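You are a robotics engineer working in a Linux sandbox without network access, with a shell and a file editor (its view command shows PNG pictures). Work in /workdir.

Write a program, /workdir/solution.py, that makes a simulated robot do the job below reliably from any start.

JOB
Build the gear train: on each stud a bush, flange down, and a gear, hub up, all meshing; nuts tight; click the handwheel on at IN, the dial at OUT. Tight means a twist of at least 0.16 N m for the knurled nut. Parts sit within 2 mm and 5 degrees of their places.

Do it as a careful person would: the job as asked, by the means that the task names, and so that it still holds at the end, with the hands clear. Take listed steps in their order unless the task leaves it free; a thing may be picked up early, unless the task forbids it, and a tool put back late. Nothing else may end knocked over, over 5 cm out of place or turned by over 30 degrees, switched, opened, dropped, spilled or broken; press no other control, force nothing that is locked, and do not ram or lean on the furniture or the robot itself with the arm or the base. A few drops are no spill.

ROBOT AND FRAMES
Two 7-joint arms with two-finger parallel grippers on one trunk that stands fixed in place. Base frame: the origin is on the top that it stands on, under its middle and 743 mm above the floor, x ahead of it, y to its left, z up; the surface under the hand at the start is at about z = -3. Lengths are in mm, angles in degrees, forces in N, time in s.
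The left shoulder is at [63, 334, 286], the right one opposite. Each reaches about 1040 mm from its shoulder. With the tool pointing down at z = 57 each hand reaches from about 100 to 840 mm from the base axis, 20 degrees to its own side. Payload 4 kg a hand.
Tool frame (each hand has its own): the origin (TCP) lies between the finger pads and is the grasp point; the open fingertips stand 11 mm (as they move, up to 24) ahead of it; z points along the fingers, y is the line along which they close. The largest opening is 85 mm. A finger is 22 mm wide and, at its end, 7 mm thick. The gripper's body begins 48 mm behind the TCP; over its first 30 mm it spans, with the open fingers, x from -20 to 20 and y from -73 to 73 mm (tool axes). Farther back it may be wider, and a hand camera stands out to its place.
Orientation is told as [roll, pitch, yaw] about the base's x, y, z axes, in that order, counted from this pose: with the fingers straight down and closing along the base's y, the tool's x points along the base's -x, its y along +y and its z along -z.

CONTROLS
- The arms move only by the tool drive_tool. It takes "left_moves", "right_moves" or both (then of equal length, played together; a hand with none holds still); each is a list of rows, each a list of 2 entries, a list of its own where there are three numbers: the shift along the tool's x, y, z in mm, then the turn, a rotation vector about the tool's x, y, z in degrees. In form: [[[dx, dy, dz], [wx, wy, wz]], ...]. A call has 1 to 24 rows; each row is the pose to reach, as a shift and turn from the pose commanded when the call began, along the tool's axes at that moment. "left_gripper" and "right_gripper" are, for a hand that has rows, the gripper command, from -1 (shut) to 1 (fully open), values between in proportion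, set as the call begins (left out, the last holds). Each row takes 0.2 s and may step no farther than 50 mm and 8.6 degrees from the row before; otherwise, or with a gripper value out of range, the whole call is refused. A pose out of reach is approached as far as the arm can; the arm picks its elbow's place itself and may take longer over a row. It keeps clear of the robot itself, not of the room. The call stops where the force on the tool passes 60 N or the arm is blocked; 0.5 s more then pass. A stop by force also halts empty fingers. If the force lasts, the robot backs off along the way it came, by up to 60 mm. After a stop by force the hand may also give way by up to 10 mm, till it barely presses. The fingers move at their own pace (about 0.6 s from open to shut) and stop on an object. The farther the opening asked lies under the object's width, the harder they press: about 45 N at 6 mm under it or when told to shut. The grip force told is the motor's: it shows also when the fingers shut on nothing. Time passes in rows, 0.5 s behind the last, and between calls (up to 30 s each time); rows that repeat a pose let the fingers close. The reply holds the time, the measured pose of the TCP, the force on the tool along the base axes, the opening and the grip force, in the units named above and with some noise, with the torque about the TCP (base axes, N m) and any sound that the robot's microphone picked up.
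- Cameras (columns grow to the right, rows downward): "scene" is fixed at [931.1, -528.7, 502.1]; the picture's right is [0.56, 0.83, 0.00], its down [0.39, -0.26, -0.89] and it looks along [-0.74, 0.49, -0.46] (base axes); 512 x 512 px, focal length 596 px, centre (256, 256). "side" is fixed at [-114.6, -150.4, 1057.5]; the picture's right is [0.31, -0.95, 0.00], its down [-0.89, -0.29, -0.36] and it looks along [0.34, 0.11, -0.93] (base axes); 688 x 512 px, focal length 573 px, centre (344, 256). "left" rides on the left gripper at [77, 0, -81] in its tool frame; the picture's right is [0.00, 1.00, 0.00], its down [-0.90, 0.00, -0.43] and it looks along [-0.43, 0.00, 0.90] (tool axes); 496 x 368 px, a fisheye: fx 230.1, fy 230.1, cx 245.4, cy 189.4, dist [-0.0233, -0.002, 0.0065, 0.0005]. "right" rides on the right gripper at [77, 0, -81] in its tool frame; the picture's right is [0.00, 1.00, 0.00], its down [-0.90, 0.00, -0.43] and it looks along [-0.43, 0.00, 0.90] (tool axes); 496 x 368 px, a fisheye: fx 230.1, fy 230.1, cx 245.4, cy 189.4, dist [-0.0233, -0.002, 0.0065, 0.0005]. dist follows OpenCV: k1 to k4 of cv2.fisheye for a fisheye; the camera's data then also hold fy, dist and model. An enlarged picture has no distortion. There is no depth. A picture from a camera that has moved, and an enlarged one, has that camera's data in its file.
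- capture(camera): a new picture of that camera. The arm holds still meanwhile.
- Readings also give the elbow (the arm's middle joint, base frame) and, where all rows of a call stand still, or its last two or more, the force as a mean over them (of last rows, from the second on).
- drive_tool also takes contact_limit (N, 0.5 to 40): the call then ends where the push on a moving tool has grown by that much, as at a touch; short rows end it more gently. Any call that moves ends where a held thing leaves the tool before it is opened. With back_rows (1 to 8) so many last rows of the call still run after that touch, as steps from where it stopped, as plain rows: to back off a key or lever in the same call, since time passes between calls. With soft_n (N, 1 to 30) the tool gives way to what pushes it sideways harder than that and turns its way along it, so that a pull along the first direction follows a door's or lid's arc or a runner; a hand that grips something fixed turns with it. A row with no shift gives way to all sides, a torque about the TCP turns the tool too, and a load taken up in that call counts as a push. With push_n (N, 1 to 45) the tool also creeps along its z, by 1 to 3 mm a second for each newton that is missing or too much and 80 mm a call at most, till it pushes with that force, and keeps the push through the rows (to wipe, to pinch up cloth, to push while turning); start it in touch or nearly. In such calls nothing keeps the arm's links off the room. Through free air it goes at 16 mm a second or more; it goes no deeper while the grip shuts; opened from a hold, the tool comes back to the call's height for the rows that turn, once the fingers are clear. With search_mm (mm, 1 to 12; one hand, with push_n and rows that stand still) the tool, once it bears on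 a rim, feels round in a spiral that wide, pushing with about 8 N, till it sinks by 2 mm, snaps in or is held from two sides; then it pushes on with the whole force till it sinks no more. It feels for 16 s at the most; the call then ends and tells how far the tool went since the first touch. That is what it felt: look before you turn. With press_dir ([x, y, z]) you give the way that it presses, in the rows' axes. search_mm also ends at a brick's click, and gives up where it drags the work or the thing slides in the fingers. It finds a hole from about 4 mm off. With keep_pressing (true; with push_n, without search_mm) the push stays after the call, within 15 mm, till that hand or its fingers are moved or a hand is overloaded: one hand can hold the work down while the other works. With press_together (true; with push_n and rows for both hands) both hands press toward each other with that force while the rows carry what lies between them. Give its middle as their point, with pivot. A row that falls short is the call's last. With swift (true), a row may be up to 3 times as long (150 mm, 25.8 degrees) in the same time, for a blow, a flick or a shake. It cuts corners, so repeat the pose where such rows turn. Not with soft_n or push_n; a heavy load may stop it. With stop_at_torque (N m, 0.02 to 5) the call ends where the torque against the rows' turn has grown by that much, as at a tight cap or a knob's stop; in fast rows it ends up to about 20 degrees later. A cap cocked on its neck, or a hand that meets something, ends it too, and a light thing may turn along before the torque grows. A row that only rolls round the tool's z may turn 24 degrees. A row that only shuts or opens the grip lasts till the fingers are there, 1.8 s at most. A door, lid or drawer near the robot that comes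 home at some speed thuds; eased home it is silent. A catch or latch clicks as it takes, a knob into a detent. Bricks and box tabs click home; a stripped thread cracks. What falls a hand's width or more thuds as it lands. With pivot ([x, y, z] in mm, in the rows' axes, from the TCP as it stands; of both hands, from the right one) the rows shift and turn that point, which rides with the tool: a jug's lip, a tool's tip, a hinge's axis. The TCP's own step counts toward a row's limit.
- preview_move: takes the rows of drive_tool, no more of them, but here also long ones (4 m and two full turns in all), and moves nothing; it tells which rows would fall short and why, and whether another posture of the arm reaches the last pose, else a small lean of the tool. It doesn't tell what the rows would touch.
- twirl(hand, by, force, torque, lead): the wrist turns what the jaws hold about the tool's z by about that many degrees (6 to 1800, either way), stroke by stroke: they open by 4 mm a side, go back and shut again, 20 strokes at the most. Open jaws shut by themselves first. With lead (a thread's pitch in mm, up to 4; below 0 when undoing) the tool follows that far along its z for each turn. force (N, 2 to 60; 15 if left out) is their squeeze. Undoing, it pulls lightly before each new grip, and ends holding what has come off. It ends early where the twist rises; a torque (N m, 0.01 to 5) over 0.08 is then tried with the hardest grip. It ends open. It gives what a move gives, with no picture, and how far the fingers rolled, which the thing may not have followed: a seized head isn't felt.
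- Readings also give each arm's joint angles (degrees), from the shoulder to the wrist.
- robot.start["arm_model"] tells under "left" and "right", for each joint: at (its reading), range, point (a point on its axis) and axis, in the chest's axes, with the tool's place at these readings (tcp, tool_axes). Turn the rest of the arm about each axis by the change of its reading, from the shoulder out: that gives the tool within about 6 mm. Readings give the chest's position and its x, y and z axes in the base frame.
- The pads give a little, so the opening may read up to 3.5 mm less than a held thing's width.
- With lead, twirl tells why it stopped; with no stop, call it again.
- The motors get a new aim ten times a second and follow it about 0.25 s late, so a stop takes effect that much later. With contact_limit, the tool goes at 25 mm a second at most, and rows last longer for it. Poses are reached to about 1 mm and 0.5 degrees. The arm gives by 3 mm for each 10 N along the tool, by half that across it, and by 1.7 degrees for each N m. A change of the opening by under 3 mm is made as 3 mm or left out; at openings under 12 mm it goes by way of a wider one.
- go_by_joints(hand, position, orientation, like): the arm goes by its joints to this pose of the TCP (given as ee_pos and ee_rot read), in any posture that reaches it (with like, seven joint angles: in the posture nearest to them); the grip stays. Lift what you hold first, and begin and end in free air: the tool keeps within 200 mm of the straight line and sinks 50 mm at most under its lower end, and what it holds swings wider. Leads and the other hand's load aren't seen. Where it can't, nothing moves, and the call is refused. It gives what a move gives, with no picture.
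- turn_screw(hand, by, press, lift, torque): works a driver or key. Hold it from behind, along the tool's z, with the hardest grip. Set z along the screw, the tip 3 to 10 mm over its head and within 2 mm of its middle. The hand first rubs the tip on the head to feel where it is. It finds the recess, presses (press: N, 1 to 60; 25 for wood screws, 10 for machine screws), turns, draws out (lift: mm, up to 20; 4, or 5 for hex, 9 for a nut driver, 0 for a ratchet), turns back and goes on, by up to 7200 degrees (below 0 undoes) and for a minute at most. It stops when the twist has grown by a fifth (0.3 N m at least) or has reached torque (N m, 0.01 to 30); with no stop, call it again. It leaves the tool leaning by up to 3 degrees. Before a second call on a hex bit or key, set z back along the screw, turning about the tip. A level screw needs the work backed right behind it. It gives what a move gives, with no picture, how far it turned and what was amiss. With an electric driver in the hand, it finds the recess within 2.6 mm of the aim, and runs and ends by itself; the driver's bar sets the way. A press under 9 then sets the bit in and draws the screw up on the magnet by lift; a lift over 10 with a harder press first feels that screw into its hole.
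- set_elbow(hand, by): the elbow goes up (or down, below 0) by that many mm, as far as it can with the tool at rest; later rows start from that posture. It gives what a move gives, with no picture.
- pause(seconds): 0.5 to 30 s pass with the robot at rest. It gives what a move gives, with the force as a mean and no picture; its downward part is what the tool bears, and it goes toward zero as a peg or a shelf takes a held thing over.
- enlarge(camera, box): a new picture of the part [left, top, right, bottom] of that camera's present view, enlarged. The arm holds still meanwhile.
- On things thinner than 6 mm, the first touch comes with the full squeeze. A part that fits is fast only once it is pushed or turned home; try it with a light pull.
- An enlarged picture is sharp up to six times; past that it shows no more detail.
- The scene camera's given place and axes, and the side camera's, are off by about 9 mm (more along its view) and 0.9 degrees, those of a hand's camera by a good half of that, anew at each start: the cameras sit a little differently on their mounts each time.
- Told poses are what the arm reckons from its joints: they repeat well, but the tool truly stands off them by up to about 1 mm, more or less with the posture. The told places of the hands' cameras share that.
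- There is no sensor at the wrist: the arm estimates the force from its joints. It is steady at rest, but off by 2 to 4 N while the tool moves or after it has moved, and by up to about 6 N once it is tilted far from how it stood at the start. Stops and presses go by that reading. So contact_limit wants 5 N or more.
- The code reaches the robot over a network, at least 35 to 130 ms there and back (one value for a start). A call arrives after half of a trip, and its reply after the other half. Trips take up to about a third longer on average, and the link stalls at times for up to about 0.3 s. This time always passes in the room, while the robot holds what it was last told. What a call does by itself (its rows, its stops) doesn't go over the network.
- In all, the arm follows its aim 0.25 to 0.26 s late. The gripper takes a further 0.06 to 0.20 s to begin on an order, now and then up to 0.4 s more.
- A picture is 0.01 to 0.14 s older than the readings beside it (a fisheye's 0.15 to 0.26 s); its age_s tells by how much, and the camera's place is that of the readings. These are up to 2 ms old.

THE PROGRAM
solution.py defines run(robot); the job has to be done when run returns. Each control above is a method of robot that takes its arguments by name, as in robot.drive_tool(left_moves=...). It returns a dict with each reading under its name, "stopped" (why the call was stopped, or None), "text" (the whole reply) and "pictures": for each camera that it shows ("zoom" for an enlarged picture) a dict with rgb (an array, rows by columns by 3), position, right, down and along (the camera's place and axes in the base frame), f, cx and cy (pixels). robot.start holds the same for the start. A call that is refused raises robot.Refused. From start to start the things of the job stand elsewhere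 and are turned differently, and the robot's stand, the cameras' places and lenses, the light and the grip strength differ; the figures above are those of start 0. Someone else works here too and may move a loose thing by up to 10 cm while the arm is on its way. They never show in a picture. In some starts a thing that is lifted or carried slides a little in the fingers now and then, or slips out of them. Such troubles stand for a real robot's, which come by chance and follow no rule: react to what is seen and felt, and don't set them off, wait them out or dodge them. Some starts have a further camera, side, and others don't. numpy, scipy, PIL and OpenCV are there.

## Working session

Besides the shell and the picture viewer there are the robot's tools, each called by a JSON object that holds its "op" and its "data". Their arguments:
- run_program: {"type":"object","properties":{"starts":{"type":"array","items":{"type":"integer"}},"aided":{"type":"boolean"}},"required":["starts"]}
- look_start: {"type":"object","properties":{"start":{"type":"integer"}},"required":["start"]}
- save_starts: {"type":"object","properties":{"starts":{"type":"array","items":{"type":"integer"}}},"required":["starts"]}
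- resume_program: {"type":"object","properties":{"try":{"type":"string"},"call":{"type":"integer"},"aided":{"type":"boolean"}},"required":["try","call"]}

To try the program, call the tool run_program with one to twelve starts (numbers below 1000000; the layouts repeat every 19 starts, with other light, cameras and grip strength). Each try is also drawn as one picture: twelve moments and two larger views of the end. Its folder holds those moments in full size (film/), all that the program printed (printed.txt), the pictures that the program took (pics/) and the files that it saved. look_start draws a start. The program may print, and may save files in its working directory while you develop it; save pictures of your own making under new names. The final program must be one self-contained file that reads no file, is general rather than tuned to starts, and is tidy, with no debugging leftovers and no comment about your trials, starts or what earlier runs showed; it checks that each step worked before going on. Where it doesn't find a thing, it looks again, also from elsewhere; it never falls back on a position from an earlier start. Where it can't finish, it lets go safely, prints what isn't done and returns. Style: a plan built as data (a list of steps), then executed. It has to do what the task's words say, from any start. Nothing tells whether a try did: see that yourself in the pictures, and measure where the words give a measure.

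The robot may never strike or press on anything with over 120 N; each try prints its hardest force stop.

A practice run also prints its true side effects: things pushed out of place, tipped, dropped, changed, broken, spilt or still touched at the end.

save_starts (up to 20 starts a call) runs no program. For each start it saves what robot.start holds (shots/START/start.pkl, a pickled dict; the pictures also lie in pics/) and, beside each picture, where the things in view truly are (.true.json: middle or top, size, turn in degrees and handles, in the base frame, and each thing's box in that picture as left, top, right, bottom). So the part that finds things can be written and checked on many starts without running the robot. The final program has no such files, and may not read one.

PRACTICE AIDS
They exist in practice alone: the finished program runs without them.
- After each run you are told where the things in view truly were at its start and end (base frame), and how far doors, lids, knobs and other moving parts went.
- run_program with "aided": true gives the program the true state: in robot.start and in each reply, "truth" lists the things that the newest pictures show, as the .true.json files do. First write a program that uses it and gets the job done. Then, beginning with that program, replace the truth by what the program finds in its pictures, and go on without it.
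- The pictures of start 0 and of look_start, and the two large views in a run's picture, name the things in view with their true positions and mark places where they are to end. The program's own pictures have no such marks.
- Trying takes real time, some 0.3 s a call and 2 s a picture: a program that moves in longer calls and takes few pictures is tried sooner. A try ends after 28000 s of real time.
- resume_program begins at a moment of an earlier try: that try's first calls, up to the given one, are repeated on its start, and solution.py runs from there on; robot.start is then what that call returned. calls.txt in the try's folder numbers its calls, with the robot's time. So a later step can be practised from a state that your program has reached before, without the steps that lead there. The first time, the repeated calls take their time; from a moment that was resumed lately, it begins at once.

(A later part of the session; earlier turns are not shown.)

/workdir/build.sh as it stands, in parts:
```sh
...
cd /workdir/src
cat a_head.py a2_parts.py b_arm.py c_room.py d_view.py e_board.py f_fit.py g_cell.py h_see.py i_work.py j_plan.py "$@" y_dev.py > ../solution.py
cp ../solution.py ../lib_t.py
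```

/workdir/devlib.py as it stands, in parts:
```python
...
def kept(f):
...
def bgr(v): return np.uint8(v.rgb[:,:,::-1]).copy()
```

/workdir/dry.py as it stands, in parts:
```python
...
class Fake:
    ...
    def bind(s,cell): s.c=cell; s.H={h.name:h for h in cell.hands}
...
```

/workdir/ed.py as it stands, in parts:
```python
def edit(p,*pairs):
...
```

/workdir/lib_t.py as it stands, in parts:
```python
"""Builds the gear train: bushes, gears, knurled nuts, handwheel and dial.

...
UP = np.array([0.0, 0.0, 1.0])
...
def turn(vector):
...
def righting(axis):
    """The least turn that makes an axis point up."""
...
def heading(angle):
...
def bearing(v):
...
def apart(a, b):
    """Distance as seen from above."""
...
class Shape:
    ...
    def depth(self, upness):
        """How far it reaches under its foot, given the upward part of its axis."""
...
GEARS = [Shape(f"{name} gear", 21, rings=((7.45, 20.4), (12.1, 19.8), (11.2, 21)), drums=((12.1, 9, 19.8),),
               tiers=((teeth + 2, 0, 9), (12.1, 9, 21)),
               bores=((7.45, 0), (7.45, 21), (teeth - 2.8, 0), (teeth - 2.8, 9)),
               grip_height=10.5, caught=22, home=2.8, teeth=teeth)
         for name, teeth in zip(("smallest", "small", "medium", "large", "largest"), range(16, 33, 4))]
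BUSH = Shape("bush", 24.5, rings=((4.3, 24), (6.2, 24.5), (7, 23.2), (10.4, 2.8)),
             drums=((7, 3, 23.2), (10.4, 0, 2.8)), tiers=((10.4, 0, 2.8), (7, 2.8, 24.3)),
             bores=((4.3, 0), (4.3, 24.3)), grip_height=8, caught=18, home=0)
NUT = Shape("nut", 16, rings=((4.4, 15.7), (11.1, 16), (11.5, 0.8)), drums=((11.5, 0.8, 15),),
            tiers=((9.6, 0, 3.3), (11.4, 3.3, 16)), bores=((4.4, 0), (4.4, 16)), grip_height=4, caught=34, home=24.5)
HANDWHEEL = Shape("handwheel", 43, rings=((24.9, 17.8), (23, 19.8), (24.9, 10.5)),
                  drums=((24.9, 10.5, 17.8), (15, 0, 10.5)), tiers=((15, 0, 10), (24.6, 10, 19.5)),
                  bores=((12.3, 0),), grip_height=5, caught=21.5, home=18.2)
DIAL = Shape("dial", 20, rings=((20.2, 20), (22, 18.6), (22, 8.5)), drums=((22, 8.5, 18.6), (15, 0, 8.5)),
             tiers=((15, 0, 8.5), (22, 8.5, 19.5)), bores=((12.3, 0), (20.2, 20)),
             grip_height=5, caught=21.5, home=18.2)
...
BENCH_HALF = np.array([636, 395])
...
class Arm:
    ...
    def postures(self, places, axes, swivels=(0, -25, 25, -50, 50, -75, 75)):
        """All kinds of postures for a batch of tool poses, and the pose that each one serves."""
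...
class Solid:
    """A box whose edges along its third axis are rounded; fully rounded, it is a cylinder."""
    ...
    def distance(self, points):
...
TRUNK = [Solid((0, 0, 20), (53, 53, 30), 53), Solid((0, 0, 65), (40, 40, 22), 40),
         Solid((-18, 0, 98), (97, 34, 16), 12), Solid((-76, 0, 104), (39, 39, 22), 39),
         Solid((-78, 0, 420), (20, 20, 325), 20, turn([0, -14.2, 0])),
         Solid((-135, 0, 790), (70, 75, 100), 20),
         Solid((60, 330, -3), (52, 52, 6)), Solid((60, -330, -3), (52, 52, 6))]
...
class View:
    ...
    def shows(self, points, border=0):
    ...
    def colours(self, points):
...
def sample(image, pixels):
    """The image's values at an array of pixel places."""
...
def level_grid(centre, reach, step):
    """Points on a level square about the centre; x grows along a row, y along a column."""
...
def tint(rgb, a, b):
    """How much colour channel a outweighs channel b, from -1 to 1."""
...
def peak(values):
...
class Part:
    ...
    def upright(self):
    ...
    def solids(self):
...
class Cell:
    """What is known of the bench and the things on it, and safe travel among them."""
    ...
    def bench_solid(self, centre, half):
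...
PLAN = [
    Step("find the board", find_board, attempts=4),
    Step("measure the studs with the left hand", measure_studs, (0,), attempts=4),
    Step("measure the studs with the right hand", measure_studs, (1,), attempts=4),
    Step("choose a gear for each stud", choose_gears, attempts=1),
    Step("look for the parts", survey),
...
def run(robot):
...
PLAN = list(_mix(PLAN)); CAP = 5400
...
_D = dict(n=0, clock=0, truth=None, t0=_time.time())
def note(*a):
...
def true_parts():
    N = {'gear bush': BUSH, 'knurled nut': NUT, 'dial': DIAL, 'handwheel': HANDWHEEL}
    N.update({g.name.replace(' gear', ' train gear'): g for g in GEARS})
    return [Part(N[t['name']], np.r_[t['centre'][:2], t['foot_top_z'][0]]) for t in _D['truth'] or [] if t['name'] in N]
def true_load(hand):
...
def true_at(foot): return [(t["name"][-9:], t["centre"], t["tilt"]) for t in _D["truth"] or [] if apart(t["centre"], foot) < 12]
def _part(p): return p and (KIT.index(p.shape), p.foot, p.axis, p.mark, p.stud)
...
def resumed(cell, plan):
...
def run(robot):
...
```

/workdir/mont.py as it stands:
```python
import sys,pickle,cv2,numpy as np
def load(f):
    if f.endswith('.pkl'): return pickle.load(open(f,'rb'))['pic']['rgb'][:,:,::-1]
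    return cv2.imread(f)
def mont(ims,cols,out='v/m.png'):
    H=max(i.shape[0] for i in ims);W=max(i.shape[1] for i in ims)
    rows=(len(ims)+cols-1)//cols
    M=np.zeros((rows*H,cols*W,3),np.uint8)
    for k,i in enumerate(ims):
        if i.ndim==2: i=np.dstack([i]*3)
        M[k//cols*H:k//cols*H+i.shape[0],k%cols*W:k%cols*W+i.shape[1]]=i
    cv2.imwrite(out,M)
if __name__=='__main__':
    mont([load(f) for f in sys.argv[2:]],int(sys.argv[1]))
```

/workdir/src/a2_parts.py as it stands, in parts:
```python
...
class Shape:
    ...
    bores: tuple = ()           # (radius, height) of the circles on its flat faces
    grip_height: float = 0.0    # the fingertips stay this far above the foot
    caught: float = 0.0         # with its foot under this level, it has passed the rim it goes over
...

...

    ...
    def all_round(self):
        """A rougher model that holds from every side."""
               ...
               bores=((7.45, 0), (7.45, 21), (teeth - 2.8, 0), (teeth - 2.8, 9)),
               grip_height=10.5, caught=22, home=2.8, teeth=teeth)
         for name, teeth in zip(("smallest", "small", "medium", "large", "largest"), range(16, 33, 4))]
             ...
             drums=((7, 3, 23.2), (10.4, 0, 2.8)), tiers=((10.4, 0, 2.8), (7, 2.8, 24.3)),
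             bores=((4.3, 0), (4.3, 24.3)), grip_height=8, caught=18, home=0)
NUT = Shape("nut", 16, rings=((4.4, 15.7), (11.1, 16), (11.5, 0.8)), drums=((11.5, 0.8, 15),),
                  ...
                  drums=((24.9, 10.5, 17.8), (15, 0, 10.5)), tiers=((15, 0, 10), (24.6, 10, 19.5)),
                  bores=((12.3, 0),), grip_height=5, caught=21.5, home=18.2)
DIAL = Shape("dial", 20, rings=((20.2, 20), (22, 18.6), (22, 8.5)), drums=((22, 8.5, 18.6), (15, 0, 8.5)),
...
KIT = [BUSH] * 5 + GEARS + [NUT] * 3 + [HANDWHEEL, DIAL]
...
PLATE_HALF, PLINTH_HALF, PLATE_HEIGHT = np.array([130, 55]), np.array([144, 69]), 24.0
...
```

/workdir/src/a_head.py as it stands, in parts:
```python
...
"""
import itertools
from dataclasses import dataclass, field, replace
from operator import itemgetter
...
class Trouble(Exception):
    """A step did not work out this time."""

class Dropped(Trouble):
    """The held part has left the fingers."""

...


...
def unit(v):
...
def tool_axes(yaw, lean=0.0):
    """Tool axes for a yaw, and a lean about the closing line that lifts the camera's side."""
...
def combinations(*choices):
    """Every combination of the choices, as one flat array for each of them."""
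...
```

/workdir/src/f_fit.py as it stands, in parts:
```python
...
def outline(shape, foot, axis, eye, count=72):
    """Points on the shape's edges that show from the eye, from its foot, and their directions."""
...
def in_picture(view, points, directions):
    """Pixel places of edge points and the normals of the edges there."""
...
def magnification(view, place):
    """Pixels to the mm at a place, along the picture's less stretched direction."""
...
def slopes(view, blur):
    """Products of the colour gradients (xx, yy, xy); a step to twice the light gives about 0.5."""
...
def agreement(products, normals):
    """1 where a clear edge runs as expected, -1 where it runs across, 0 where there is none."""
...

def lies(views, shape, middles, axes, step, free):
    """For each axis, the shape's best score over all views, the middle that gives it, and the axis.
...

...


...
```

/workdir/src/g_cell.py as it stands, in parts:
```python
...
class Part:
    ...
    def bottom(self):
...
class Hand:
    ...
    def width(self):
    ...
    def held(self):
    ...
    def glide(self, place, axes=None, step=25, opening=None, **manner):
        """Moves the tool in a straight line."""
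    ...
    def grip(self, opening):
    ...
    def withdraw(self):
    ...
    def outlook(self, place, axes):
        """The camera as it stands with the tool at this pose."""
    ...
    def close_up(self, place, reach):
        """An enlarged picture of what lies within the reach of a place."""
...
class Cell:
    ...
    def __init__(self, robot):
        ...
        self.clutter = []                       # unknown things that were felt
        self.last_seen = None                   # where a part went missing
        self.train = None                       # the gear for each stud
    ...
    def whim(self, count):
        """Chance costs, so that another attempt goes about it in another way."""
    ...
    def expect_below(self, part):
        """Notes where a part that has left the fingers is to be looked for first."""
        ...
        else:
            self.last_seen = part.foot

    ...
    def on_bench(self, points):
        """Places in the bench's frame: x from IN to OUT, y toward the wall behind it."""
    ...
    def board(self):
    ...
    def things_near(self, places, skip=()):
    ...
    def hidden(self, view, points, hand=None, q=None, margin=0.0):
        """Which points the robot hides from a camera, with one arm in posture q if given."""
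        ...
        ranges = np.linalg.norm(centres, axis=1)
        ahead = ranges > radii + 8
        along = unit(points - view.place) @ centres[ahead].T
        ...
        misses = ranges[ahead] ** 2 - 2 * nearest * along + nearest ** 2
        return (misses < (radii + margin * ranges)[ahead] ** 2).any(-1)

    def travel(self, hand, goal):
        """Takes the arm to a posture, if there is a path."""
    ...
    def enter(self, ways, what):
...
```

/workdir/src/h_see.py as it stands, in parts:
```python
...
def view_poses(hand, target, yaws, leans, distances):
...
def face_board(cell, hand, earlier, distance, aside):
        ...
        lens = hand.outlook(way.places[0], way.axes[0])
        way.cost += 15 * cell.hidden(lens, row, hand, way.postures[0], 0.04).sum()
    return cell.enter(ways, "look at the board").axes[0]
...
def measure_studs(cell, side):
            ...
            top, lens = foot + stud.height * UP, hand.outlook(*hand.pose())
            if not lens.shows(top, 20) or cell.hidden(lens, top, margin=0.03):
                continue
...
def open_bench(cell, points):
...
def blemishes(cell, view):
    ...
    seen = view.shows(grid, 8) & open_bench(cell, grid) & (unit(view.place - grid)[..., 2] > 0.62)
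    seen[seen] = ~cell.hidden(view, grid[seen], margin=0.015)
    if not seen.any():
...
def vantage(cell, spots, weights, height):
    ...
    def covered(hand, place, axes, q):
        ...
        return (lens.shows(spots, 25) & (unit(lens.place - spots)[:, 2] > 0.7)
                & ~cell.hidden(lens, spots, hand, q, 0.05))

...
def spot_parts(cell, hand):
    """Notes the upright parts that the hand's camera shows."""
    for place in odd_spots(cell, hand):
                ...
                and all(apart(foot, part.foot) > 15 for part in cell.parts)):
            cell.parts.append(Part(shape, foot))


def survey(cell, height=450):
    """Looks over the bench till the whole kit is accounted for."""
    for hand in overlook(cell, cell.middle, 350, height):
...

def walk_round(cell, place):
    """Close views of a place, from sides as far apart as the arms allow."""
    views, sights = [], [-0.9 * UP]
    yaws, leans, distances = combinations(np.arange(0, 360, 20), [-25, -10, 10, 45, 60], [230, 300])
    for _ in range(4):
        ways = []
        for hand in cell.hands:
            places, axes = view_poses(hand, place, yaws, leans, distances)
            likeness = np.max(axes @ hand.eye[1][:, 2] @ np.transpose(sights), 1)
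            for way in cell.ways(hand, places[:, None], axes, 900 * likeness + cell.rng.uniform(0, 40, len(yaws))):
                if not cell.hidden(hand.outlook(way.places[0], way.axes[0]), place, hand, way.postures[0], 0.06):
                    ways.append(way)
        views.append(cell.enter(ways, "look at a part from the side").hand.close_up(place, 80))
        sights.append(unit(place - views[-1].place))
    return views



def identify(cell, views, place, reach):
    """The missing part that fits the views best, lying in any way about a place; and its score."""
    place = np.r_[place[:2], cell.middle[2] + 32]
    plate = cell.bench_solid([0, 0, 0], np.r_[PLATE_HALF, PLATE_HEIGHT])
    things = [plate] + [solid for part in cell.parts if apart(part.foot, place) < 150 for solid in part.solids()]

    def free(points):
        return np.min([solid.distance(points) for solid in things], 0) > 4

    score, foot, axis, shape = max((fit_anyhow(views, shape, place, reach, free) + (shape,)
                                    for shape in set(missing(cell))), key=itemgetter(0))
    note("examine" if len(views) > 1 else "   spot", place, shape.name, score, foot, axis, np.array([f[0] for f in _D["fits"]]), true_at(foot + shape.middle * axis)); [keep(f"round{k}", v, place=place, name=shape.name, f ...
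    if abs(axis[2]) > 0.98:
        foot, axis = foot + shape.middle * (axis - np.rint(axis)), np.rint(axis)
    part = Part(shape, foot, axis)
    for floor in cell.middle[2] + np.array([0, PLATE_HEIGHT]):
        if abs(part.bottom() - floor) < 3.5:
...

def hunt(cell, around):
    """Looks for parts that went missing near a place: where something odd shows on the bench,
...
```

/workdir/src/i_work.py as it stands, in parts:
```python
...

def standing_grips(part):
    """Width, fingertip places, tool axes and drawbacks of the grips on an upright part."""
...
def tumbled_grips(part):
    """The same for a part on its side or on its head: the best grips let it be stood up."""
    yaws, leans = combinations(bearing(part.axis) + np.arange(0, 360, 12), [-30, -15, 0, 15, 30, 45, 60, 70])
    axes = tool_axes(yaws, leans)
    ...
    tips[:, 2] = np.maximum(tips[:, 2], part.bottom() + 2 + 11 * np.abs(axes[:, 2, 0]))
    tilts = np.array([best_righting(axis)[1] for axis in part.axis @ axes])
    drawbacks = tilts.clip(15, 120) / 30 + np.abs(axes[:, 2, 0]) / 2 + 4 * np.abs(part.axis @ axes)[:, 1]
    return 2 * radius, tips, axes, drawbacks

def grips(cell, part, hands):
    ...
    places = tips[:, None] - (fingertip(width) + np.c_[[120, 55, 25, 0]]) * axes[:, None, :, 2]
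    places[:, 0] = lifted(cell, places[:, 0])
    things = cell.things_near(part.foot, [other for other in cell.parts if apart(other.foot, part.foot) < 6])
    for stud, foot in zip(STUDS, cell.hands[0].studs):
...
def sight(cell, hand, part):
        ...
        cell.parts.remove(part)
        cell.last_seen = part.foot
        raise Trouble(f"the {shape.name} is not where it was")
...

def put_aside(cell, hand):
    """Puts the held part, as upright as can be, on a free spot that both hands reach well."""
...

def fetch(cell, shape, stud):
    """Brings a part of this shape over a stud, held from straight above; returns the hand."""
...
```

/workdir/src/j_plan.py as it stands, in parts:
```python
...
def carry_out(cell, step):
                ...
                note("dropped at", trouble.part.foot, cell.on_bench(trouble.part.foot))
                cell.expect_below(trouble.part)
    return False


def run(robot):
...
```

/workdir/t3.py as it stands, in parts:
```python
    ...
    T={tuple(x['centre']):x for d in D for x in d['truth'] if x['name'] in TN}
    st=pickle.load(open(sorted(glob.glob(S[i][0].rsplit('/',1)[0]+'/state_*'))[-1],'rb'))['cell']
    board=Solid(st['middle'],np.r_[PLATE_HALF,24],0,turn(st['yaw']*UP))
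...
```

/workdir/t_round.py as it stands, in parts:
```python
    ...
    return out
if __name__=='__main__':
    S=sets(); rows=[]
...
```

```bash
cd /workdir && cat > t5.py <<'E'
from devlib import *
from lib_t import *
import glob,random
TN={'gear bush': BUSH, 'knurled nut': NUT, 'dial': DIAL, 'handwheel': HANDWHEEL}; TN.update({g.name.replace(' gear', ' train gear'): g for g in GEARS})
fs=glob.glob('runs/016*/cand*')+glob.glob('runs/020*/cand*'); random.seed(0); random.shuffle(fs)
C={}
for f in fs[:500]:
    d=kept(f); v=d['view']
    for t in d['truth'] or []:
        if t['name'] in TN and t['tilt']<3 and apart(t['centre'],d['foot'])<3:
            s=TN[t['name']]
            P=np.vstack([d['foot']+.8*r*heading(np.arange(0,360,30))+UP*(a+b)/2 for r,a,b in s.tiers])
            C.setdefault(s.name[-4:],[]).append(v.colours(P))
            C.setdefault('bench',[]).append(v.colours(d['foot']+(s.radius+20)*heading(np.arange(0,360,60))))
for f in glob.glob('runs/020*/round*')[::5]:
    d=kept(f); v=d['view']; st=pickle.load(open(sorted(glob.glob(f.rsplit('/',1)[0]+'/state_*'))[-1],'rb'))['cell']
    for n,y,z in(('plinth',62,14),('plate',-30,24)):
        P=st['middle']+np.array([(x,y,z) for x in range(-120,121,20)])@turn(st['yaw']*UP).T; P=P[v.shows(P,60)]
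        if len(P): C.setdefault(n,[]).append(v.colours(P))
ims=[]
for k,c in C.items():
    c=np.vstack(c); a,b=tint(c,0,1),tint(c,1,2)
    print(k,len(c),np.percentile(a,[3,15,50,85,97]),np.percentile(b,[3,15,50,85,97]),np.percentile(c.mean(1),[3,15,50,85,97]).round())
    im=np.full((300,300,3),255,np.uint8)
    for g in range(0,300,30): im[g]=220; im[:,g]=220
    im[240]=100; im[:,90]=100
    for x,y,q in zip(a,b,c): cv2.circle(im,(int(90+300*x),int(240-300*y)),1,q[::-1].tolist(),-1)
    cv2.putText(im,k,(3,14),0,.5,(0,0,0),1); ims.append(im)
mont(ims,4)
E
python t5.py
```

```text
gear 552 [-0.    0.02  0.14  0.22  0.28] [0.11 0.23 0.46 0.63 0.77] [ 25.  48.  91. 206. 237.]
bench 414 [0.04 0.06 0.07 0.09 0.1 ] [0.11 0.12 0.15 0.17 0.19] [ 75. 102. 135. 170. 210.]
bush 576 [0.1  0.26 0.31 0.38 0.49] [0.14 0.24 0.3  0.38 0.46] [ 13.  33.  66. 104. 189.]
nut 312 [-0.01  0.01  0.03  0.08  0.09] [0.01 0.04 0.08 0.17 0.19] [ 41.  78. 101. 181. 250.]
heel 144 [0.09 0.33 0.43 0.48 0.49] [0.06 0.07 0.15 0.18 0.2 ] [ 40.  51.  67.  97. 113.]
dial 72 [0.01 0.02 0.05 0.08 0.11] [0.08 0.09 0.1  0.15 0.18] [ 29.  42. 194. 230. 236.]
plinth 127 [-0.24 -0.2   0.21  0.27  0.32] [0.07 0.11 0.16 0.2  0.23] [38. 47. 61. 84. 98.]
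plate 145 [-0.26 -0.24 -0.19 -0.08  0.15] [0.14 0.16 0.19 0.21 0.35] [ 40.  53.  68.  98. 142.]
```

View /workdir/v/m.png

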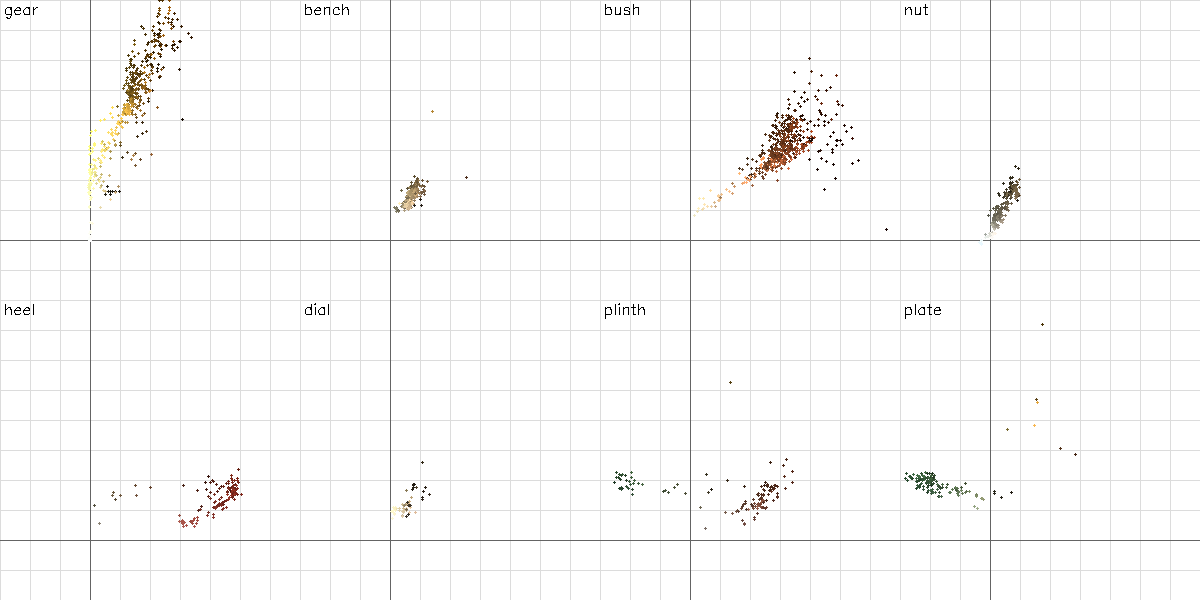

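```bash
cd /workdir && grep -E "recognise medium" runs/020_start0/log.txt | cut -c1-160 | head -3; grep -E "examine" runs/020_start16/log.txt | head -14 | cut -c1-75 | paste - - ; python - <<'E'
import pickle,glob
for f in sorted(glob.glob('runs/020_start0/state_*')):
    d=pickle.load(open(f,'rb')); print(f[-8:-4],len(d['parts']),end='; ')
d=pickle.load(open(sorted(glob.glob('runs/020_start16/state_*'))[-1],'rb')); print(d['cell']['middle'],d['cell']['yaw'],d['hands'][0]['studs'])
E
sed -n '458,468p' runs/020_start0/calls.txt | paste - - - -; ls runs/020_start0/pics | grep -v zoom | grep png | tr '\n' ' '
```

```text
[165 183s] recognise medium gear [  28.31 -273.07   -2.89] [0.1  0.26 0.1  0.12 0.12] 0.18
[178 194s] recognise medium gear [ 109.57 -375.34   -2.89] [0.16 0.19 0.19 0.14 0.14] 0.11
[237 267s] recognise medium gear [ 805.05 -169.04   -2.89] [0.23 0.25 0.23 0.22 0.22] 0.16
[232 320s] examine [111.42 398.41  21.65] bush 0.29 [157.42 451.26  10.12] 	[267 417s] examine [259.1  277.6   21.65] bush 0.31 [300.54 302.2   25.61] 
[294 514s] examine [ 69.1  187.6   21.65] bush 0.23 [106.52 222.13   0.05] 	[341 651s] examine [103.52 242.49  21.65] bush 0.25 [ 92.4  290.72   1.73] 
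[369 735s] examine [458.52 392.49  21.65] bush 0.25 [422.55 321.72  -9.87] 	[415 868s] examine [527.9  385.35  21.65] bush 0.2 [497.87 382.13  52.2 ] [
[439 940s] examine [481.13 433.95  21.65] bush 0.21 [443.66 376.23  55.95] 	[470 1040s] examine [328.59 -88.37  21.65] bush 0.22 [ 292.19 -144.27   27.
[498 1126s] examine [463.59 491.63  21.65] bush 0.17 [404.71 513.    55.29]	[534 1221s] examine [365.88 638.    21.65] bush 0.16 [420.57 696.99  55.37]
[559 1305s] examine [135.39 317.81  21.65] bush 0.24 [167.5  263.85  28.41]	[587 1392s] examine [288.52 349.99  21.65] bush 0.31 [318.86 335.66 -11.26]
[627 1493s] examine [233.59 329.13  21.65] bush 0.27 [279.69 288.36   1.62]	[664 1602s] examine [502.9  335.35  21.65] bush 0.24 [450.52 292.27  43.06]
0000 0; 0004 0; 0065 0; 0122 0; 0333 15; 0367 15; 0401 15; 0427 15; 0458 14; 0712 16; 0738 16; 0780 16; 0801 15; 0811 15; 0919 16; 0948 15; 1012 16; 1026 15; 1075 16; [347.         191.         -10.34621993] 267.5 [[347.77670463 279.05231283  17.25430537]
 [364.79274349 237.97787486  17.25430537]
 [338.72288943 197.09679758  17.25430537]
 [362.95897806 150.60684463  17.25430537]
 [339.50250506  99.31597483  17.25430537]]
458 613.8 s go_by_joints	459 614.9 s pause	460 614.9 s capture	461 615.4 s enlarge
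462 618.5 s enlarge	463 622.1 s enlarge	464 625.5 s enlarge	465 629.2 s enlarge
466 636.1 s go_by_joints	467 637.1 s pause	468 637.1 s enlarge	
000_left.png 000_right.png 000_scene.png 000_side.png 001_scene.png 002_right.png 003_left.png 004_side.png 1013_right.png 147_right.png 175_right.png 192_right.png 215_left.png 224_left.png 244_left.png 250_right.png 278_right.png 288_right.png 304_left.png 313_left.png 332_right.png 350_right.png 369_left.png 506_right.png 534_left.png 576_right.png 611_right.png 646_left.png 863_left.png 873_left.png 
```

```bash
cd /workdir && grep -E "recognise .*\[ *4[4-9][0-9]\.[0-9]* +-3[4-8]" runs/020_start0/log.txt | cut -c1-160 | head; python - <<'E'
from devlib import *
import glob
from lib_t import *
ims=[]
for f in sorted(glob.glob('runs/020_start0/cand_*')):
    d=kept(f)
    if apart(d['place'],[466,-364])<40: ims.append(cv2.resize(bgr(d['view']),(300,300))); print(f,d['place'],d['foot'])
mont(ims[:8],4)
E
```

```text
[153 183s] recognise smallest gear [ 464.97 -360.96   -2.89] [0.59 0.78 0.66 0.42 0.44] 0.66
[154 183s] recognise largest gear [ 452.87 -347.36   -2.89] [0.33 0.44 0.35 0.26 0.35] 0.25
[157 183s] recognise nut [ 471.15 -367.96   -2.89] [0.21 0.25 0.56 0.19 0.25] 0.48
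[159 183s] recognise bush [ 462.62 -357.38   -2.89] [0.5  0.43 0.39 0.37 0.41] 0.31
[216 260s] recognise handwheel [ 456.01 -356.91   -2.89] [0.31 0.38 0.31 0.45 0.44] 0.39
[257 304s] recognise handwheel [ 467.35 -377.24   -2.89] [0.25 0.24 0.21 0.35 0.21] 0.21
[259 304s] recognise large gear [ 467.05 -366.71   -2.89] [0.28 0.32 0.21 0.31 0.27] 0.23
runs/020_start0/cand_0153.pkl [ 458.97 -349.92   -2.89] [ 464.97 -360.96   -2.89]
runs/020_start0/cand_0154.pkl [ 431.47 -367.42   -2.89] [ 452.87 -347.36   -2.89]
runs/020_start0/cand_0157.pkl [ 448.97 -392.42   -2.89] [ 471.15 -367.96   -2.89]
runs/020_start0/cand_0159.pkl [ 446.47 -332.42   -2.89] [ 462.62 -357.38   -2.89]
runs/020_start0/cand_0216.pkl [ 436.19 -342.07   -2.89] [ 456.01 -356.91   -2.89]
runs/020_start0/cand_0257.pkl [ 476.72 -393.27   -2.89] [ 467.35 -377.24   -2.89]
runs/020_start0/cand_0259.pkl [ 446.72 -390.77   -2.89] [ 467.05 -366.71   -2.89]
```

View /workdir/v/m.png

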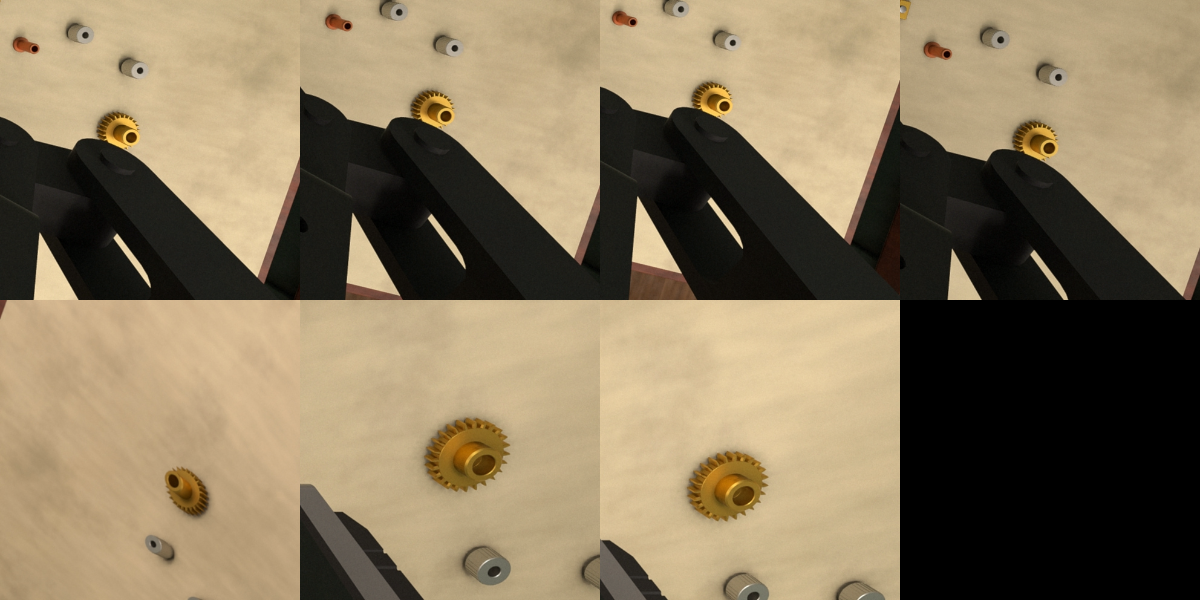

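```bash
cd /workdir && python - <<'E'
from ed import edit
s=open('src/f_fit.py').read()
s=s[:s.index('def lies(')]
s+='''def coloured(rgb, shape):
    """Which of these colours a part of this shape can have."""
    tints = np.stack([tint(rgb, 0, 1), tint(rgb, 1, 2)], -1)
    low, high = np.transpose(shape.tints)
    return np.float32(((tints > low) & (tints < high)).all(-1))


def credible(views, shape, middle, axis, clearance, play):
    """1 if a part can lie like this among the things and has its colour there, else less."""
    spokes = heading(np.arange(0, 360, 30)) @ righting(axis)
    rims = np.vstack([radius * spokes + (end - shape.middle) * axis
                      for radius, *ends in shape.tiers for end in ends])
    share = np.mean([coloured(view.colours(middle + 0.75 * rims), shape) for view in views])
    return (np.interp(clearance(middle + rims).min(), [-play - 5, -play, play + 2, 25], [0.4, 1, 1, 0.5])
            * np.interp(share, [0.3, 0.8], [0.3, 1]))


def lies(views, shape, middles, axes, step, clearance):
    """For each axis: the shape's best score over all views, the middle that gives it, and the axis.
    The middles lie close together."""
    place = middles.mean((0, 1))
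    size = int(1.3 * np.hypot(shape.radius, shape.middle) / step) + 2
    charts, colour = [], 0
    for view in views:
        centre, cell = view.pixels(place), step * magnification(view, place)
        spots = np.float32((view.pixels(middles) - centre) / cell)
        reach = int(np.abs(spots).max()) + size
        grid = level_grid(np.r_[centre, 0], reach * cell, cell)[..., :2]
        inside = np.float32(((grid > 0) & (grid < view.size)).all(-1))
        products = sample(slopes(view, max(0.7 * cell, 1)), grid)
        edges = [inside * np.float32(agreement(products, heading(angle))) for angle in (0, 45)]
        charts.append((view, centre, cell, edges, spots + reach))
        patches = ndimage.uniform_filter(inside * coloured(sample(view.rgb, grid), shape), size // 2)
        colour += sample(patches, spots + reach) / len(views)
    allowed = (colour > 0.45) & (clearance(middles) > 4)
    for axis in axes if allowed.any() else []:
        foot, total, count = place - shape.middle * axis, 0, 0
        for view, centre, cell, edges, spots in charts:
            points, directions = outline(shape, foot, axis, view.place, 36)
            pixels, normals = in_picture(view, foot + points, directions)
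            u, v = np.rint((pixels - centre) / cell).astype(int).clip(-size, size).T + size
            pattern = np.zeros((2 * size + 1, 2 * size + 1, 3), np.float32)
            np.add.at(pattern, (v, u), heading(2 * bearing(normals)))
            total += sample(sum(cv2.filter2D(edges[i], -1, pattern[..., i]) for i in range(2)), spots)
            count += len(points)
        best = peak(total * allowed)
        credit = credible(views, shape, middles[best], axis, clearance, 2 + 1.5 * step)
        yield credit * total[best] / count, middles[best], axis


def block(centre, reach, rise, step):
    """Points that fill an upright square block, layer by layer."""
    heights = np.arange(-round(rise / step), round(rise / step) + 1) * step
    return level_grid(centre, reach, step).reshape(-1, 3) + heights[:, None, None] * UP


def fan(axis, angle, count):
    """Directions spread evenly within an angle of an axis; the first is that axis."""
    cosines = np.linspace(1, np.cos(np.radians(angle)), count)[:, None]
    return (heading(137.5 * np.arange(count)) * np.sqrt(1 - cosines ** 2) + cosines * UP) @ righting(axis)


def fit_anyhow(views, shape, place, reach, clearance):
    """Fits a shape that may lie in any way within the reach of a place, among things that are
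    clearance(points) away. Returns the score, its middle and its axis."""
    shape, coarse, fine = shape.all_round(), max(shape.radius / 12, 1.3), 1.2 if shape.teeth else 0.6
    guesses, fits = [], [(0.0, place, UP)]
    for tile in level_grid(place, reach, 34 * coarse).reshape(-1, 3):
        guesses += lies(views, shape, block(tile, 17 * coarse, 28, coarse), fan(UP, 180, 300), coarse, clearance)
    while guesses and len(fits) < 7:
        score, middle, axis = max(guesses, key=itemgetter(0))
        guesses = [guess for guess in guesses if guess[2] @ axis < 0.8 or apart(guess[1], middle) > 10]
        for angle in (14, 6):
            nearby = lies(views, shape, block(middle, 4, 4, fine), fan(axis, angle, 20), fine, clearance)
            score, middle, axis = max(nearby, key=itemgetter(0), default=fits[0])
        fits.append((score, middle, axis))
    _D['fits'] = fits
    return max(fits, key=itemgetter(0))

'''
open('src/f_fit.py','w').write(s)
edit('a2_parts.py',("    grip_height: float","    tints: tuple = ((-0.08, 0.14), (-0.06, 0.26))   # ranges of red over green and of green over blue\n    grip_height: float"),
("               grip_height=10.5,","               tints=((-0.03, 0.33), (0.25, 1)), grip_height=10.5,"),
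("(4.3, 24.3)), grip_height=8","(4.3, 24.3)), tints=((0.18, 0.6), (0.19, 0.65)),\n             grip_height=8"),
("bores=((12.3, 0),), grip","bores=((12.3, 0),), tints=((0.27, 0.7), (0, 0.3)), grip"))
edit('h_see.py',('''    plate = cell.bench_solid([0, 0, 0], np.r_[PLATE_HALF, PLATE_HEIGHT])
    things = [plate] + [solid for part in cell.parts if apart(part.foot, place) < 150 for solid in part.solids()]

    def free(points):
        return np.min([solid.distance(points) for solid in things], 0) > 4

    score, foot, axis, shape = max((fit_anyhow(views, shape, place, reach, free) + (shape,)
                                    for shape in set(missing(cell))), key=itemgetter(0))
''','''    things = [cell.bench_solid([0, 0, 0], np.r_[PLATE_HALF, PLATE_HEIGHT]),
              cell.bench_solid([0, 0, 0], np.r_[PLINTH_HALF, PLATE_HEIGHT] - [3, 3, 8]), TRUNK[0]]
    things += [solid for part in cell.parts if apart(part.foot, place) < reach + 90 for solid in part.solids()]

    def clearance(points):
        return np.min([points[..., 2] - cell.middle[2]] + [solid.distance(points) for solid in things], 0)

    score, middle, axis, shape = max((fit_anyhow(views, shape, place, reach, clearance) + (shape,)
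                                      for shape in set(missing(cell))), key=itemgetter(0))
'''),
("score, foot, axis, np.array([f[0] for f in _D[\"fits\"]]), true_at(foot + shape.middle * axis))","score, middle, axis, true_at(middle))"),("foot=foot, axis=axis, bench","middle=middle, axis=axis, parts=[_part(p) for p in cell.parts], bench"),
('''    if abs(axis[2]) > 0.98:
        foot, axis = foot + shape.middle * (axis - np.rint(axis)), np.rint(axis)
    part = Part(shape, foot, axis)
''','''    axis = np.rint(axis) if abs(axis[2]) > 0.98 else axis
    part = Part(shape, middle - shape.middle * axis, axis)
'''))
E
./build.sh; cat > t6.py <<'E'
from dry import *
import glob,re
def cell_of(run,n):
    f=[f for f in sorted(glob.glob(f'runs/{run}/state_*')) if int(f[-8:-4])<=n][-1]
    d=pickle.load(open(f,'rb')); r=Fake(int(run.split('start')[1])%19); cell=Cell(r); r.bind(cell); lib_t._STATE=d; resumed(cell,PLAN); return cell
if __name__=='__main__':
  TN={'gear bush': BUSH, 'knurled nut': NUT, 'dial': DIAL, 'handwheel': HANDWHEEL}; TN.update({g.name.replace(' gear', ' train gear'): g for g in GEARS})
  N={s.name:s for s in KIT}
  for f in eval('sorted(glob.glob(sys.argv[1]))['+sys.argv[2]+']'):
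    D=[kept(f.replace('round0',f'round{k}')) for k in range(4)]; run=f.split('/')[1]; cell=cell_of(run,int(f[-8:-4])); sh=N[D[0]['name']]
    cell.parts=[p for p in cell.parts if p.upright()]
    if sh.teeth: cell.parts=[p for p in cell.parts if p.shape is not sh]
    lib_t.missing=lambda c:[sh]; t0=time.time()
    part,score=identify(cell,[d['view'] for d in D],D[0]['place'],48)
    T=[(int(apart(t['centre'],part.middle())),t['tilt']) for t in D[0]['truth'] if TN.get(t['name']) is sh and apart(t['centre'],D[0]['place'])<70 and all(apart(t['centre'],p.foot)>5 for p in cell.parts)]
    print(f"{score:.2f}",run[9:],f[-8:-4],sh.name[:6],int(np.degrees(np.arccos(part.axis[2]))),T,sorted([round(float(x[0]),2) for x in lib_t._D['fits']]+[0])[-2],int(time.time()-t0),'s',flush=True)
E
export OMP_NUM_THREADS=1; (python t6.py 'runs/020*/round0*' 0::2 > /tmp/a.txt 2>&1 & python t6.py 'runs/020*/round0*' 1::2 > /tmp/b.txt 2>&1; wait); sort -r /tmp/a.txt /tmp/b.txt | head -70 | paste - -
```

```text
Still running in the background as job /tmp/bash_jobs.1000/f72a2f2c6a3b (pid 6008).
```

```bash
cd /workdir && python - <<'E'
from ed import edit
s=open('src/h_see.py').read()
a=s.index('def walk_round(');b=s.index('def identify(')
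s=s[:a]+'''def walk_round(cell, place):
    """Close views of a place, from sides as far apart as the arms allow."""
    views, sights = [], [-0.9 * UP]
    yaws, leans, distances = combinations(np.arange(0, 360, 20), [-25, -10, 10, 25, 45, 60], [230, 320])
    for _ in range(4):
        ways = []
        for hand in cell.hands:
            places, axes = view_poses(hand, place, yaws, leans, distances)
            rays = place - axes @ hand.eye[1][:, 2] * np.arange(30, 300, 20)[:, None, None]
            room = np.min([solid.distance(rays) for solid in TRUNK + [cell.board()]], (0, 1))
            costs = (900 * np.max(axes @ hand.eye[1][:, 2] @ np.transpose(sights), 1)
                     + 50 * (12 - room).clip(0) + cell.rng.uniform(0, 40, len(yaws)))
            for way in cell.ways(hand, places[:, None], axes, costs):
                lens = hand.outlook(way.places[0], way.axes[0])
                way.cost += 600 * cell.hidden(lens, place, hand, way.postures[0], 8)
                ways.append(way)
        with contextlib.suppress(Trouble):
            views.append(cell.enter(ways, "look from the side").hand.close_up(place, 80))
            sights.append(unit(place - views[-1].place))
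    return views


'''+s[b:]
s=s[:s.index('def hunt(')]+'''def hunt(cell, lost):
    """Looks for a part that went missing: where something of its colour shows on the bench, on
    the board, and beside the other parts."""
    suspects = [(40, cell.middle + x * heading(cell.yaw) + 35 * UP) for x in (-105, -35, 35, 105)]
    suspects += [(120, np.r_[part.foot[:2], cell.middle[2] + 12])
                 for part in cell.parts + [lost] if open_bench(cell, part.foot)]
    examined = []
    for hand in overlook(cell, lost.foot, 150, 330):
        for place in odd_spots(cell, hand):
            if all(apart(place, old) > 12 or cost > 100 for cost, old in suspects):
                score = identify(cell, [hand.close_up(place, 80)], place, 0)[1]
                suspects.append((np.interp(score, [0, 0.5, 1], [500, 0, -100]), place))
        costs = [cost + apart(place, lost.foot) / 2 + sum(250 * (apart(place, old) < 45) for old in examined)
                 for cost, place in suspects]
        examined.append(suspects[np.argmin(costs)][1])
        part, score = identify(cell, walk_round(cell, examined[-1]), examined[-1], 48)
        if 0.25 < score < 0.5 and apart(part.middle(), examined[-1]) > 35:
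            part, score = identify(cell, walk_round(cell, part.middle()), part.middle(), 0)
        if score > 0.38 - len(examined) / 200:
            cell.parts.append(part)
            if part.shape is lost.shape:
                return

'''
open('src/h_see.py','w').write(s)
edit('a_head.py',("import itertools\n","import contextlib\nimport itertools\n"))
edit('h_see.py',("way.postures[0], 0.04)","way.postures[0], 7)"),("margin=0.03)","margin=5)"),("margin=0.015)","margin=9)"),("hand, q, 0.05))","hand, q, 14))"),
('''            cell.parts.append(Part(shape, foot))
''','''            cell.parts.append(Part(shape, foot))
    shapes = [part.shape for part in cell.parts]
    cell.parts = [part for part in cell.parts
                  if part.stud is not None or shapes.count(part.shape) <= KIT.count(part.shape)]
'''),("Notes the upright parts that the hand's camera shows.","Notes the upright parts that the hand's camera shows. Too many of a kind are all doubted."))
edit('g_cell.py',("(radii + margin * ranges)[ahead]","(radii + margin)[ahead]"),("ahead = ranges > radii + 8","ahead = ranges > radii + margin + 8"),
("self.last_seen = None                   # where a part went missing","self.lost = None                        # a part that went missing, as last seen"),
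("self.last_seen = part.foot","self.lost = part"))
s=open('src/i_work.py').read()
a=s.index('LEANS = ');b=s.index('def standing_grips(')
s=s[:a]+'''def lifted(cell, places, hanging=45):
    """The places, raised till what hangs so far under them is where the arms travel."""
    return places + np.c_[(cell.middle[2] + cell.CRUISE + 20 + hanging - places[:, 2]).clip(0)] * UP


def stances(axis, leans):
    """For a load with this axis in the tool, put down at these leans: the tool's upward direction,
    the load's tilt and the drawback. Up to 75 degrees it falls on its foot or its side."""
    ups = tool_axes(0, leans)[:, 2]
    tilts = np.degrees(np.arccos(np.clip(ups @ axis, -1, 1)))
    return ups, tilts, np.interp(tilts, [0, 20, 60, 75, 90, 180], [0, 0.5, 1.5, 3, 6, 5])


'''+s[b:]
a=s.index('def put_aside(');b=s.index('def fetch(')
s=s[:a]+'''def free_spots(cell, shape):
    """Spots on the bench with room for a part, that both hands reach well; and their costs."""
    spots = level_grid(np.r_[400, 0, cell.middle[2]], 280, 20).reshape(-1, 3)
    room = np.min([solid.distance(spots + 5 * UP) for solid in cell.things_near(spots)], 0)
    room = np.minimum(room, (BENCH_HALF - 40 - np.abs(cell.on_bench(spots)[:, :2])).min(1))
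    costs = (np.max([np.abs(apart(spots, hand.arm.shoulder) - 500) for hand in cell.hands], 0)
             + 8 * (shape.radius + 65 - room).clip(0) + 5 * (220 - apart(spots, UP)).clip(0))
    best = np.argsort(costs + cell.whim(len(costs)))[:12]
    return spots[best], costs[best]


def put_aside(cell, hand):
    """Puts the held part on a free spot, as upright as can be."""
    load, opening = hand.load, hand.width() + 20
    shape, (spots, costs) = load.shape, free_spots(cell, load.shape)
    ups, _, drawbacks = stances(load.axis, np.arange(-55, 71, 5))
    ways = []
    for drawback, up in sorted(zip(250 * drawbacks, ups), key=itemgetter(0)):
        if len(ways) < 100:
            stand = Part(shape, load.foot - up * shape.depth(up @ load.axis), up)
            ways += deliveries(cell, hand, stand, spots, costs + drawback)
    way = cell.enter(ways, f"put the {shape.name} down")
    hand.way_out = [way.places[0]]
    hand.glide(way.places[2] + 55 * UP, way.axes[2])
    hand.glide(way.places[2] - 2 * UP, step=2.5, contact_limit=7)
    part = hand.held()
    note("put aside", np.degrees(np.arccos(part.axis[2])), part.foot, part.bottom() - cell.middle[2], true_load(hand))
    if part.bottom() > cell.middle[2] + 0.6 * shape.height:
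        cell.clutter.append(Solid(part.foot, (50, 50, 50), 50))
        raise Trouble(f"something is in the way under the {shape.name}")
    hand.load = None
    hand.grip(opening)
    if part.axis[2] > 0.94:
        cell.parts.append(Part(shape, np.r_[part.foot[:2], cell.middle[2]]))
    else:
        cell.lost = part
    hand.way_out.insert(0, hand.aim[0] - 45 * hand.aim[1][:, 2])
    hand.withdraw()


def loose_part(cell, shape):
    """The loose part of this shape to take next; it is looked for if need be."""
    def known():
        return [part for part in cell.parts if part.shape is shape and part.stud is None]

    if cell.lost:
        hunt(cell, cell.lost)
        cell.lost = None
    if not known():
        survey(cell, 350)
    if not known():
        cell.parts = [part for part in cell.parts if part.stud is not None]
        survey(cell)
    if not known():
        hunt(cell, Part(shape, cell.middle))
    if not known():
        raise Hopeless(f"no {shape.name} is to be seen")
    return min(known(), key=lambda part: (part.upright(), apart(part.foot, cell.middle)))


'''+s[b:]
s=s.replace("cell.last_seen = part.foot","cell.lost = part")
open('src/i_work.py','w').write(s)
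edit('i_work.py',("[-30, -15, 0, 15, 30, 45, 60, 70])","[-30, -15, 0, 15, 30, 45, 55, 60, 65])"),
('''    tilts = np.array([best_righting(axis)[1] for axis in part.axis @ axes])
    drawbacks = tilts.clip(15, 120) / 30 + np.abs(axes[:, 2, 0]) / 2 + 4 * np.abs(part.axis @ axes)[:, 1]
    return 2 * radius, tips, axes, drawbacks''','''    drawbacks = [stances(axis, np.arange(-45, 61, 5))[2].min() + 4 * abs(axis[1]) for axis in part.axis @ axes]
    return 2 * radius, tips, axes, drawbacks + np.abs(axes[:, 2, 0]) / 2'''),
('''    places[:, 0] = lifted(cell, places[:, 0])
    things = cell.things_near(feet,''','''    places[:, 0] = lifted(cell, places[:, 0], (load.shape.radius - axes[:, 2] @ load.middle()).clip(45))
    things = cell.things_near(feet,'''))
edit('a_head.py',("class Dropped(",'''class Hopeless(Trouble):
    """Another attempt would not help."""


class Dropped('''))
edit('j_plan.py',('''                cell.expect_below(trouble.part)
''','''                cell.expect_below(trouble.part)
            if isinstance(trouble, Hopeless):
                break
'''))
E
```

```text
(no output)
```

```bash
sort -r /tmp/a.txt /tmp/b.txt | head -50 | paste - -; echo; sort -r /tmp/a.txt /tmp/b.txt | tail -n +51 | grep -v "\[\]"; cat /tmp/a.txt /tmp/b.txt | wc -l
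```

```text
0.75 12 0318 bush 0 [(0, 0)] 0.38 7 s	0.74 4 0187 bush 0 [(0, 0)] 0.36 15 s
0.74 12 0541 bush 0 [(0, 0)] 0.37 14 s	0.72 12 0619 bush 0 [(0, 0)] 0.35 18 s
0.70 18 0364 bush 0 [(0, 0)] 0.33 7 s	0.68 16 0834 bush 100 [(1, 99)] 0.4 25 s
0.67 12 0262 bush 100 [(0, 99)] 0.33 12 s	0.66 8 0282 bush 101 [(0, 99)] 0.38 18 s
0.66 4 0314 bush 99 [(0, 99)] 0.34 16 s	0.66 3 0211 bush 0 [(1, 0)] 0.32 15 s
0.66 12 0410 bush 100 [(0, 99)] 0.37 14 s	0.65 0 0480 bush 99 [(0, 99)] 0.35 18 s
0.63 16 1191 bush 98 [(1, 99)] 0.35 20 s	0.62 9 0308 bush 0 [(0, 0)] 0.32 13 s
0.62 16 1348 bush 101 [(1, 99)] 0.35 16 s	0.61 16 1379 bush 101 [(1, 99)] 0.36 6 s
0.60 12 0748 large  0 [(1, 0)] 0.34 12 s	0.60 0 0971 small  0 [(0, 0)] 0.24 8 s
0.59 9 0201 bush 101 [(0, 99)] 0.36 9 s	0.59 10 0768 large  0 [(0, 0)] 0.3 9 s
0.58 16 0754 bush 98 [(1, 99)] 0.34 14 s	0.58 0 0851 large  0 [(0, 0)] 0.33 11 s
0.57 18 0319 bush 101 [(0, 99)] 0.25 18 s	0.57 16 1032 bush 98 [] 0.24 12 s
0.56 16 1522 bush 100 [(1, 99)] 0.25 18 s	0.56 12 0887 larges 0 [(0, 0)] 0.32 6 s
0.55 16 0983 bush 98 [(0, 99)] 0.38 18 s	0.55 10 0902 larges 0 [(0, 0)] 0.32 6 s
0.51 3 0567 smalle 0 [(1, 0)] 0.34 6 s	0.50 10 0428 large  180 [(1, 171)] 0.2 21 s
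0.49 3 0740 smalle 0 [(1, 0)] 0.32 5 s	0.49 18 0539 smalle 180 [(14, 136)] 0.48 12 s
0.49 10 0687 large  180 [(37, 83)] 0.35 8 s	0.48 16 1080 bush 102 [] 0.32 7 s
0.46 3 1021 large  180 [(1, 173)] 0.34 12 s	0.46 18 0451 smalle 180 [(35, 90)] 0.46 9 s
0.46 10 0709 large  180 [(36, 83)] 0.36 7 s	0.44 18 0489 smalle 0 [(35, 90)] 0.44 6 s
0.36 12 1436 nut 71 [] 0.32 25 s	0.31 12 1112 nut 58 [] 0.29 28 s
0.28 12 1162 nut 64 [] 0.26 25 s	0.25 12 1385 nut 44 [] 0.24 26 s
0.25 12 1307 nut 42 [] 0.25 26 s	0.25 12 1234 nut 115 [] 0.24 24 s
0.24 12 1132 nut 52 [] 0.2 26 s	0.23 12 1181 nut 38 [] 0.22 26 s
0.22 12 1215 nut 133 [] 0.19 25 s	0.21 3 0521 smalle 95 [] 0.21 9 s
0.21 12 1057 nut 42 [] 0.2 27 s	0.19 9 0581 smalle 180 [(35, 90)] 0.16 9 s

115
```

```bash
cd /workdir && cat > t2.py <<'E'
from devlib import *
import sys
rows=[]
for a in sys.argv[1:]:
    run,n=a.split(':'); D=[kept(f'runs/{run}/round{k}_{int(n):04d}.pkl') for k in range(4)]; r=[]
    for d in D:
        p=d.get('middle',d.get('foot')); u,v=np.clip(d['view'].pixels(p),100,395).astype(int)
        r.append(cv2.resize(bgr(d['view'])[v-100:v+100,u-100:u+100],(250,250),interpolation=cv2.INTER_CUBIC))
    rows.append(np.hstack(r))
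cv2.imwrite('v/m.png',np.vstack(rows))
E
python t2.py 020_start18:451 020_start18:539 020_start12:1436
```

```text
(no output)
```

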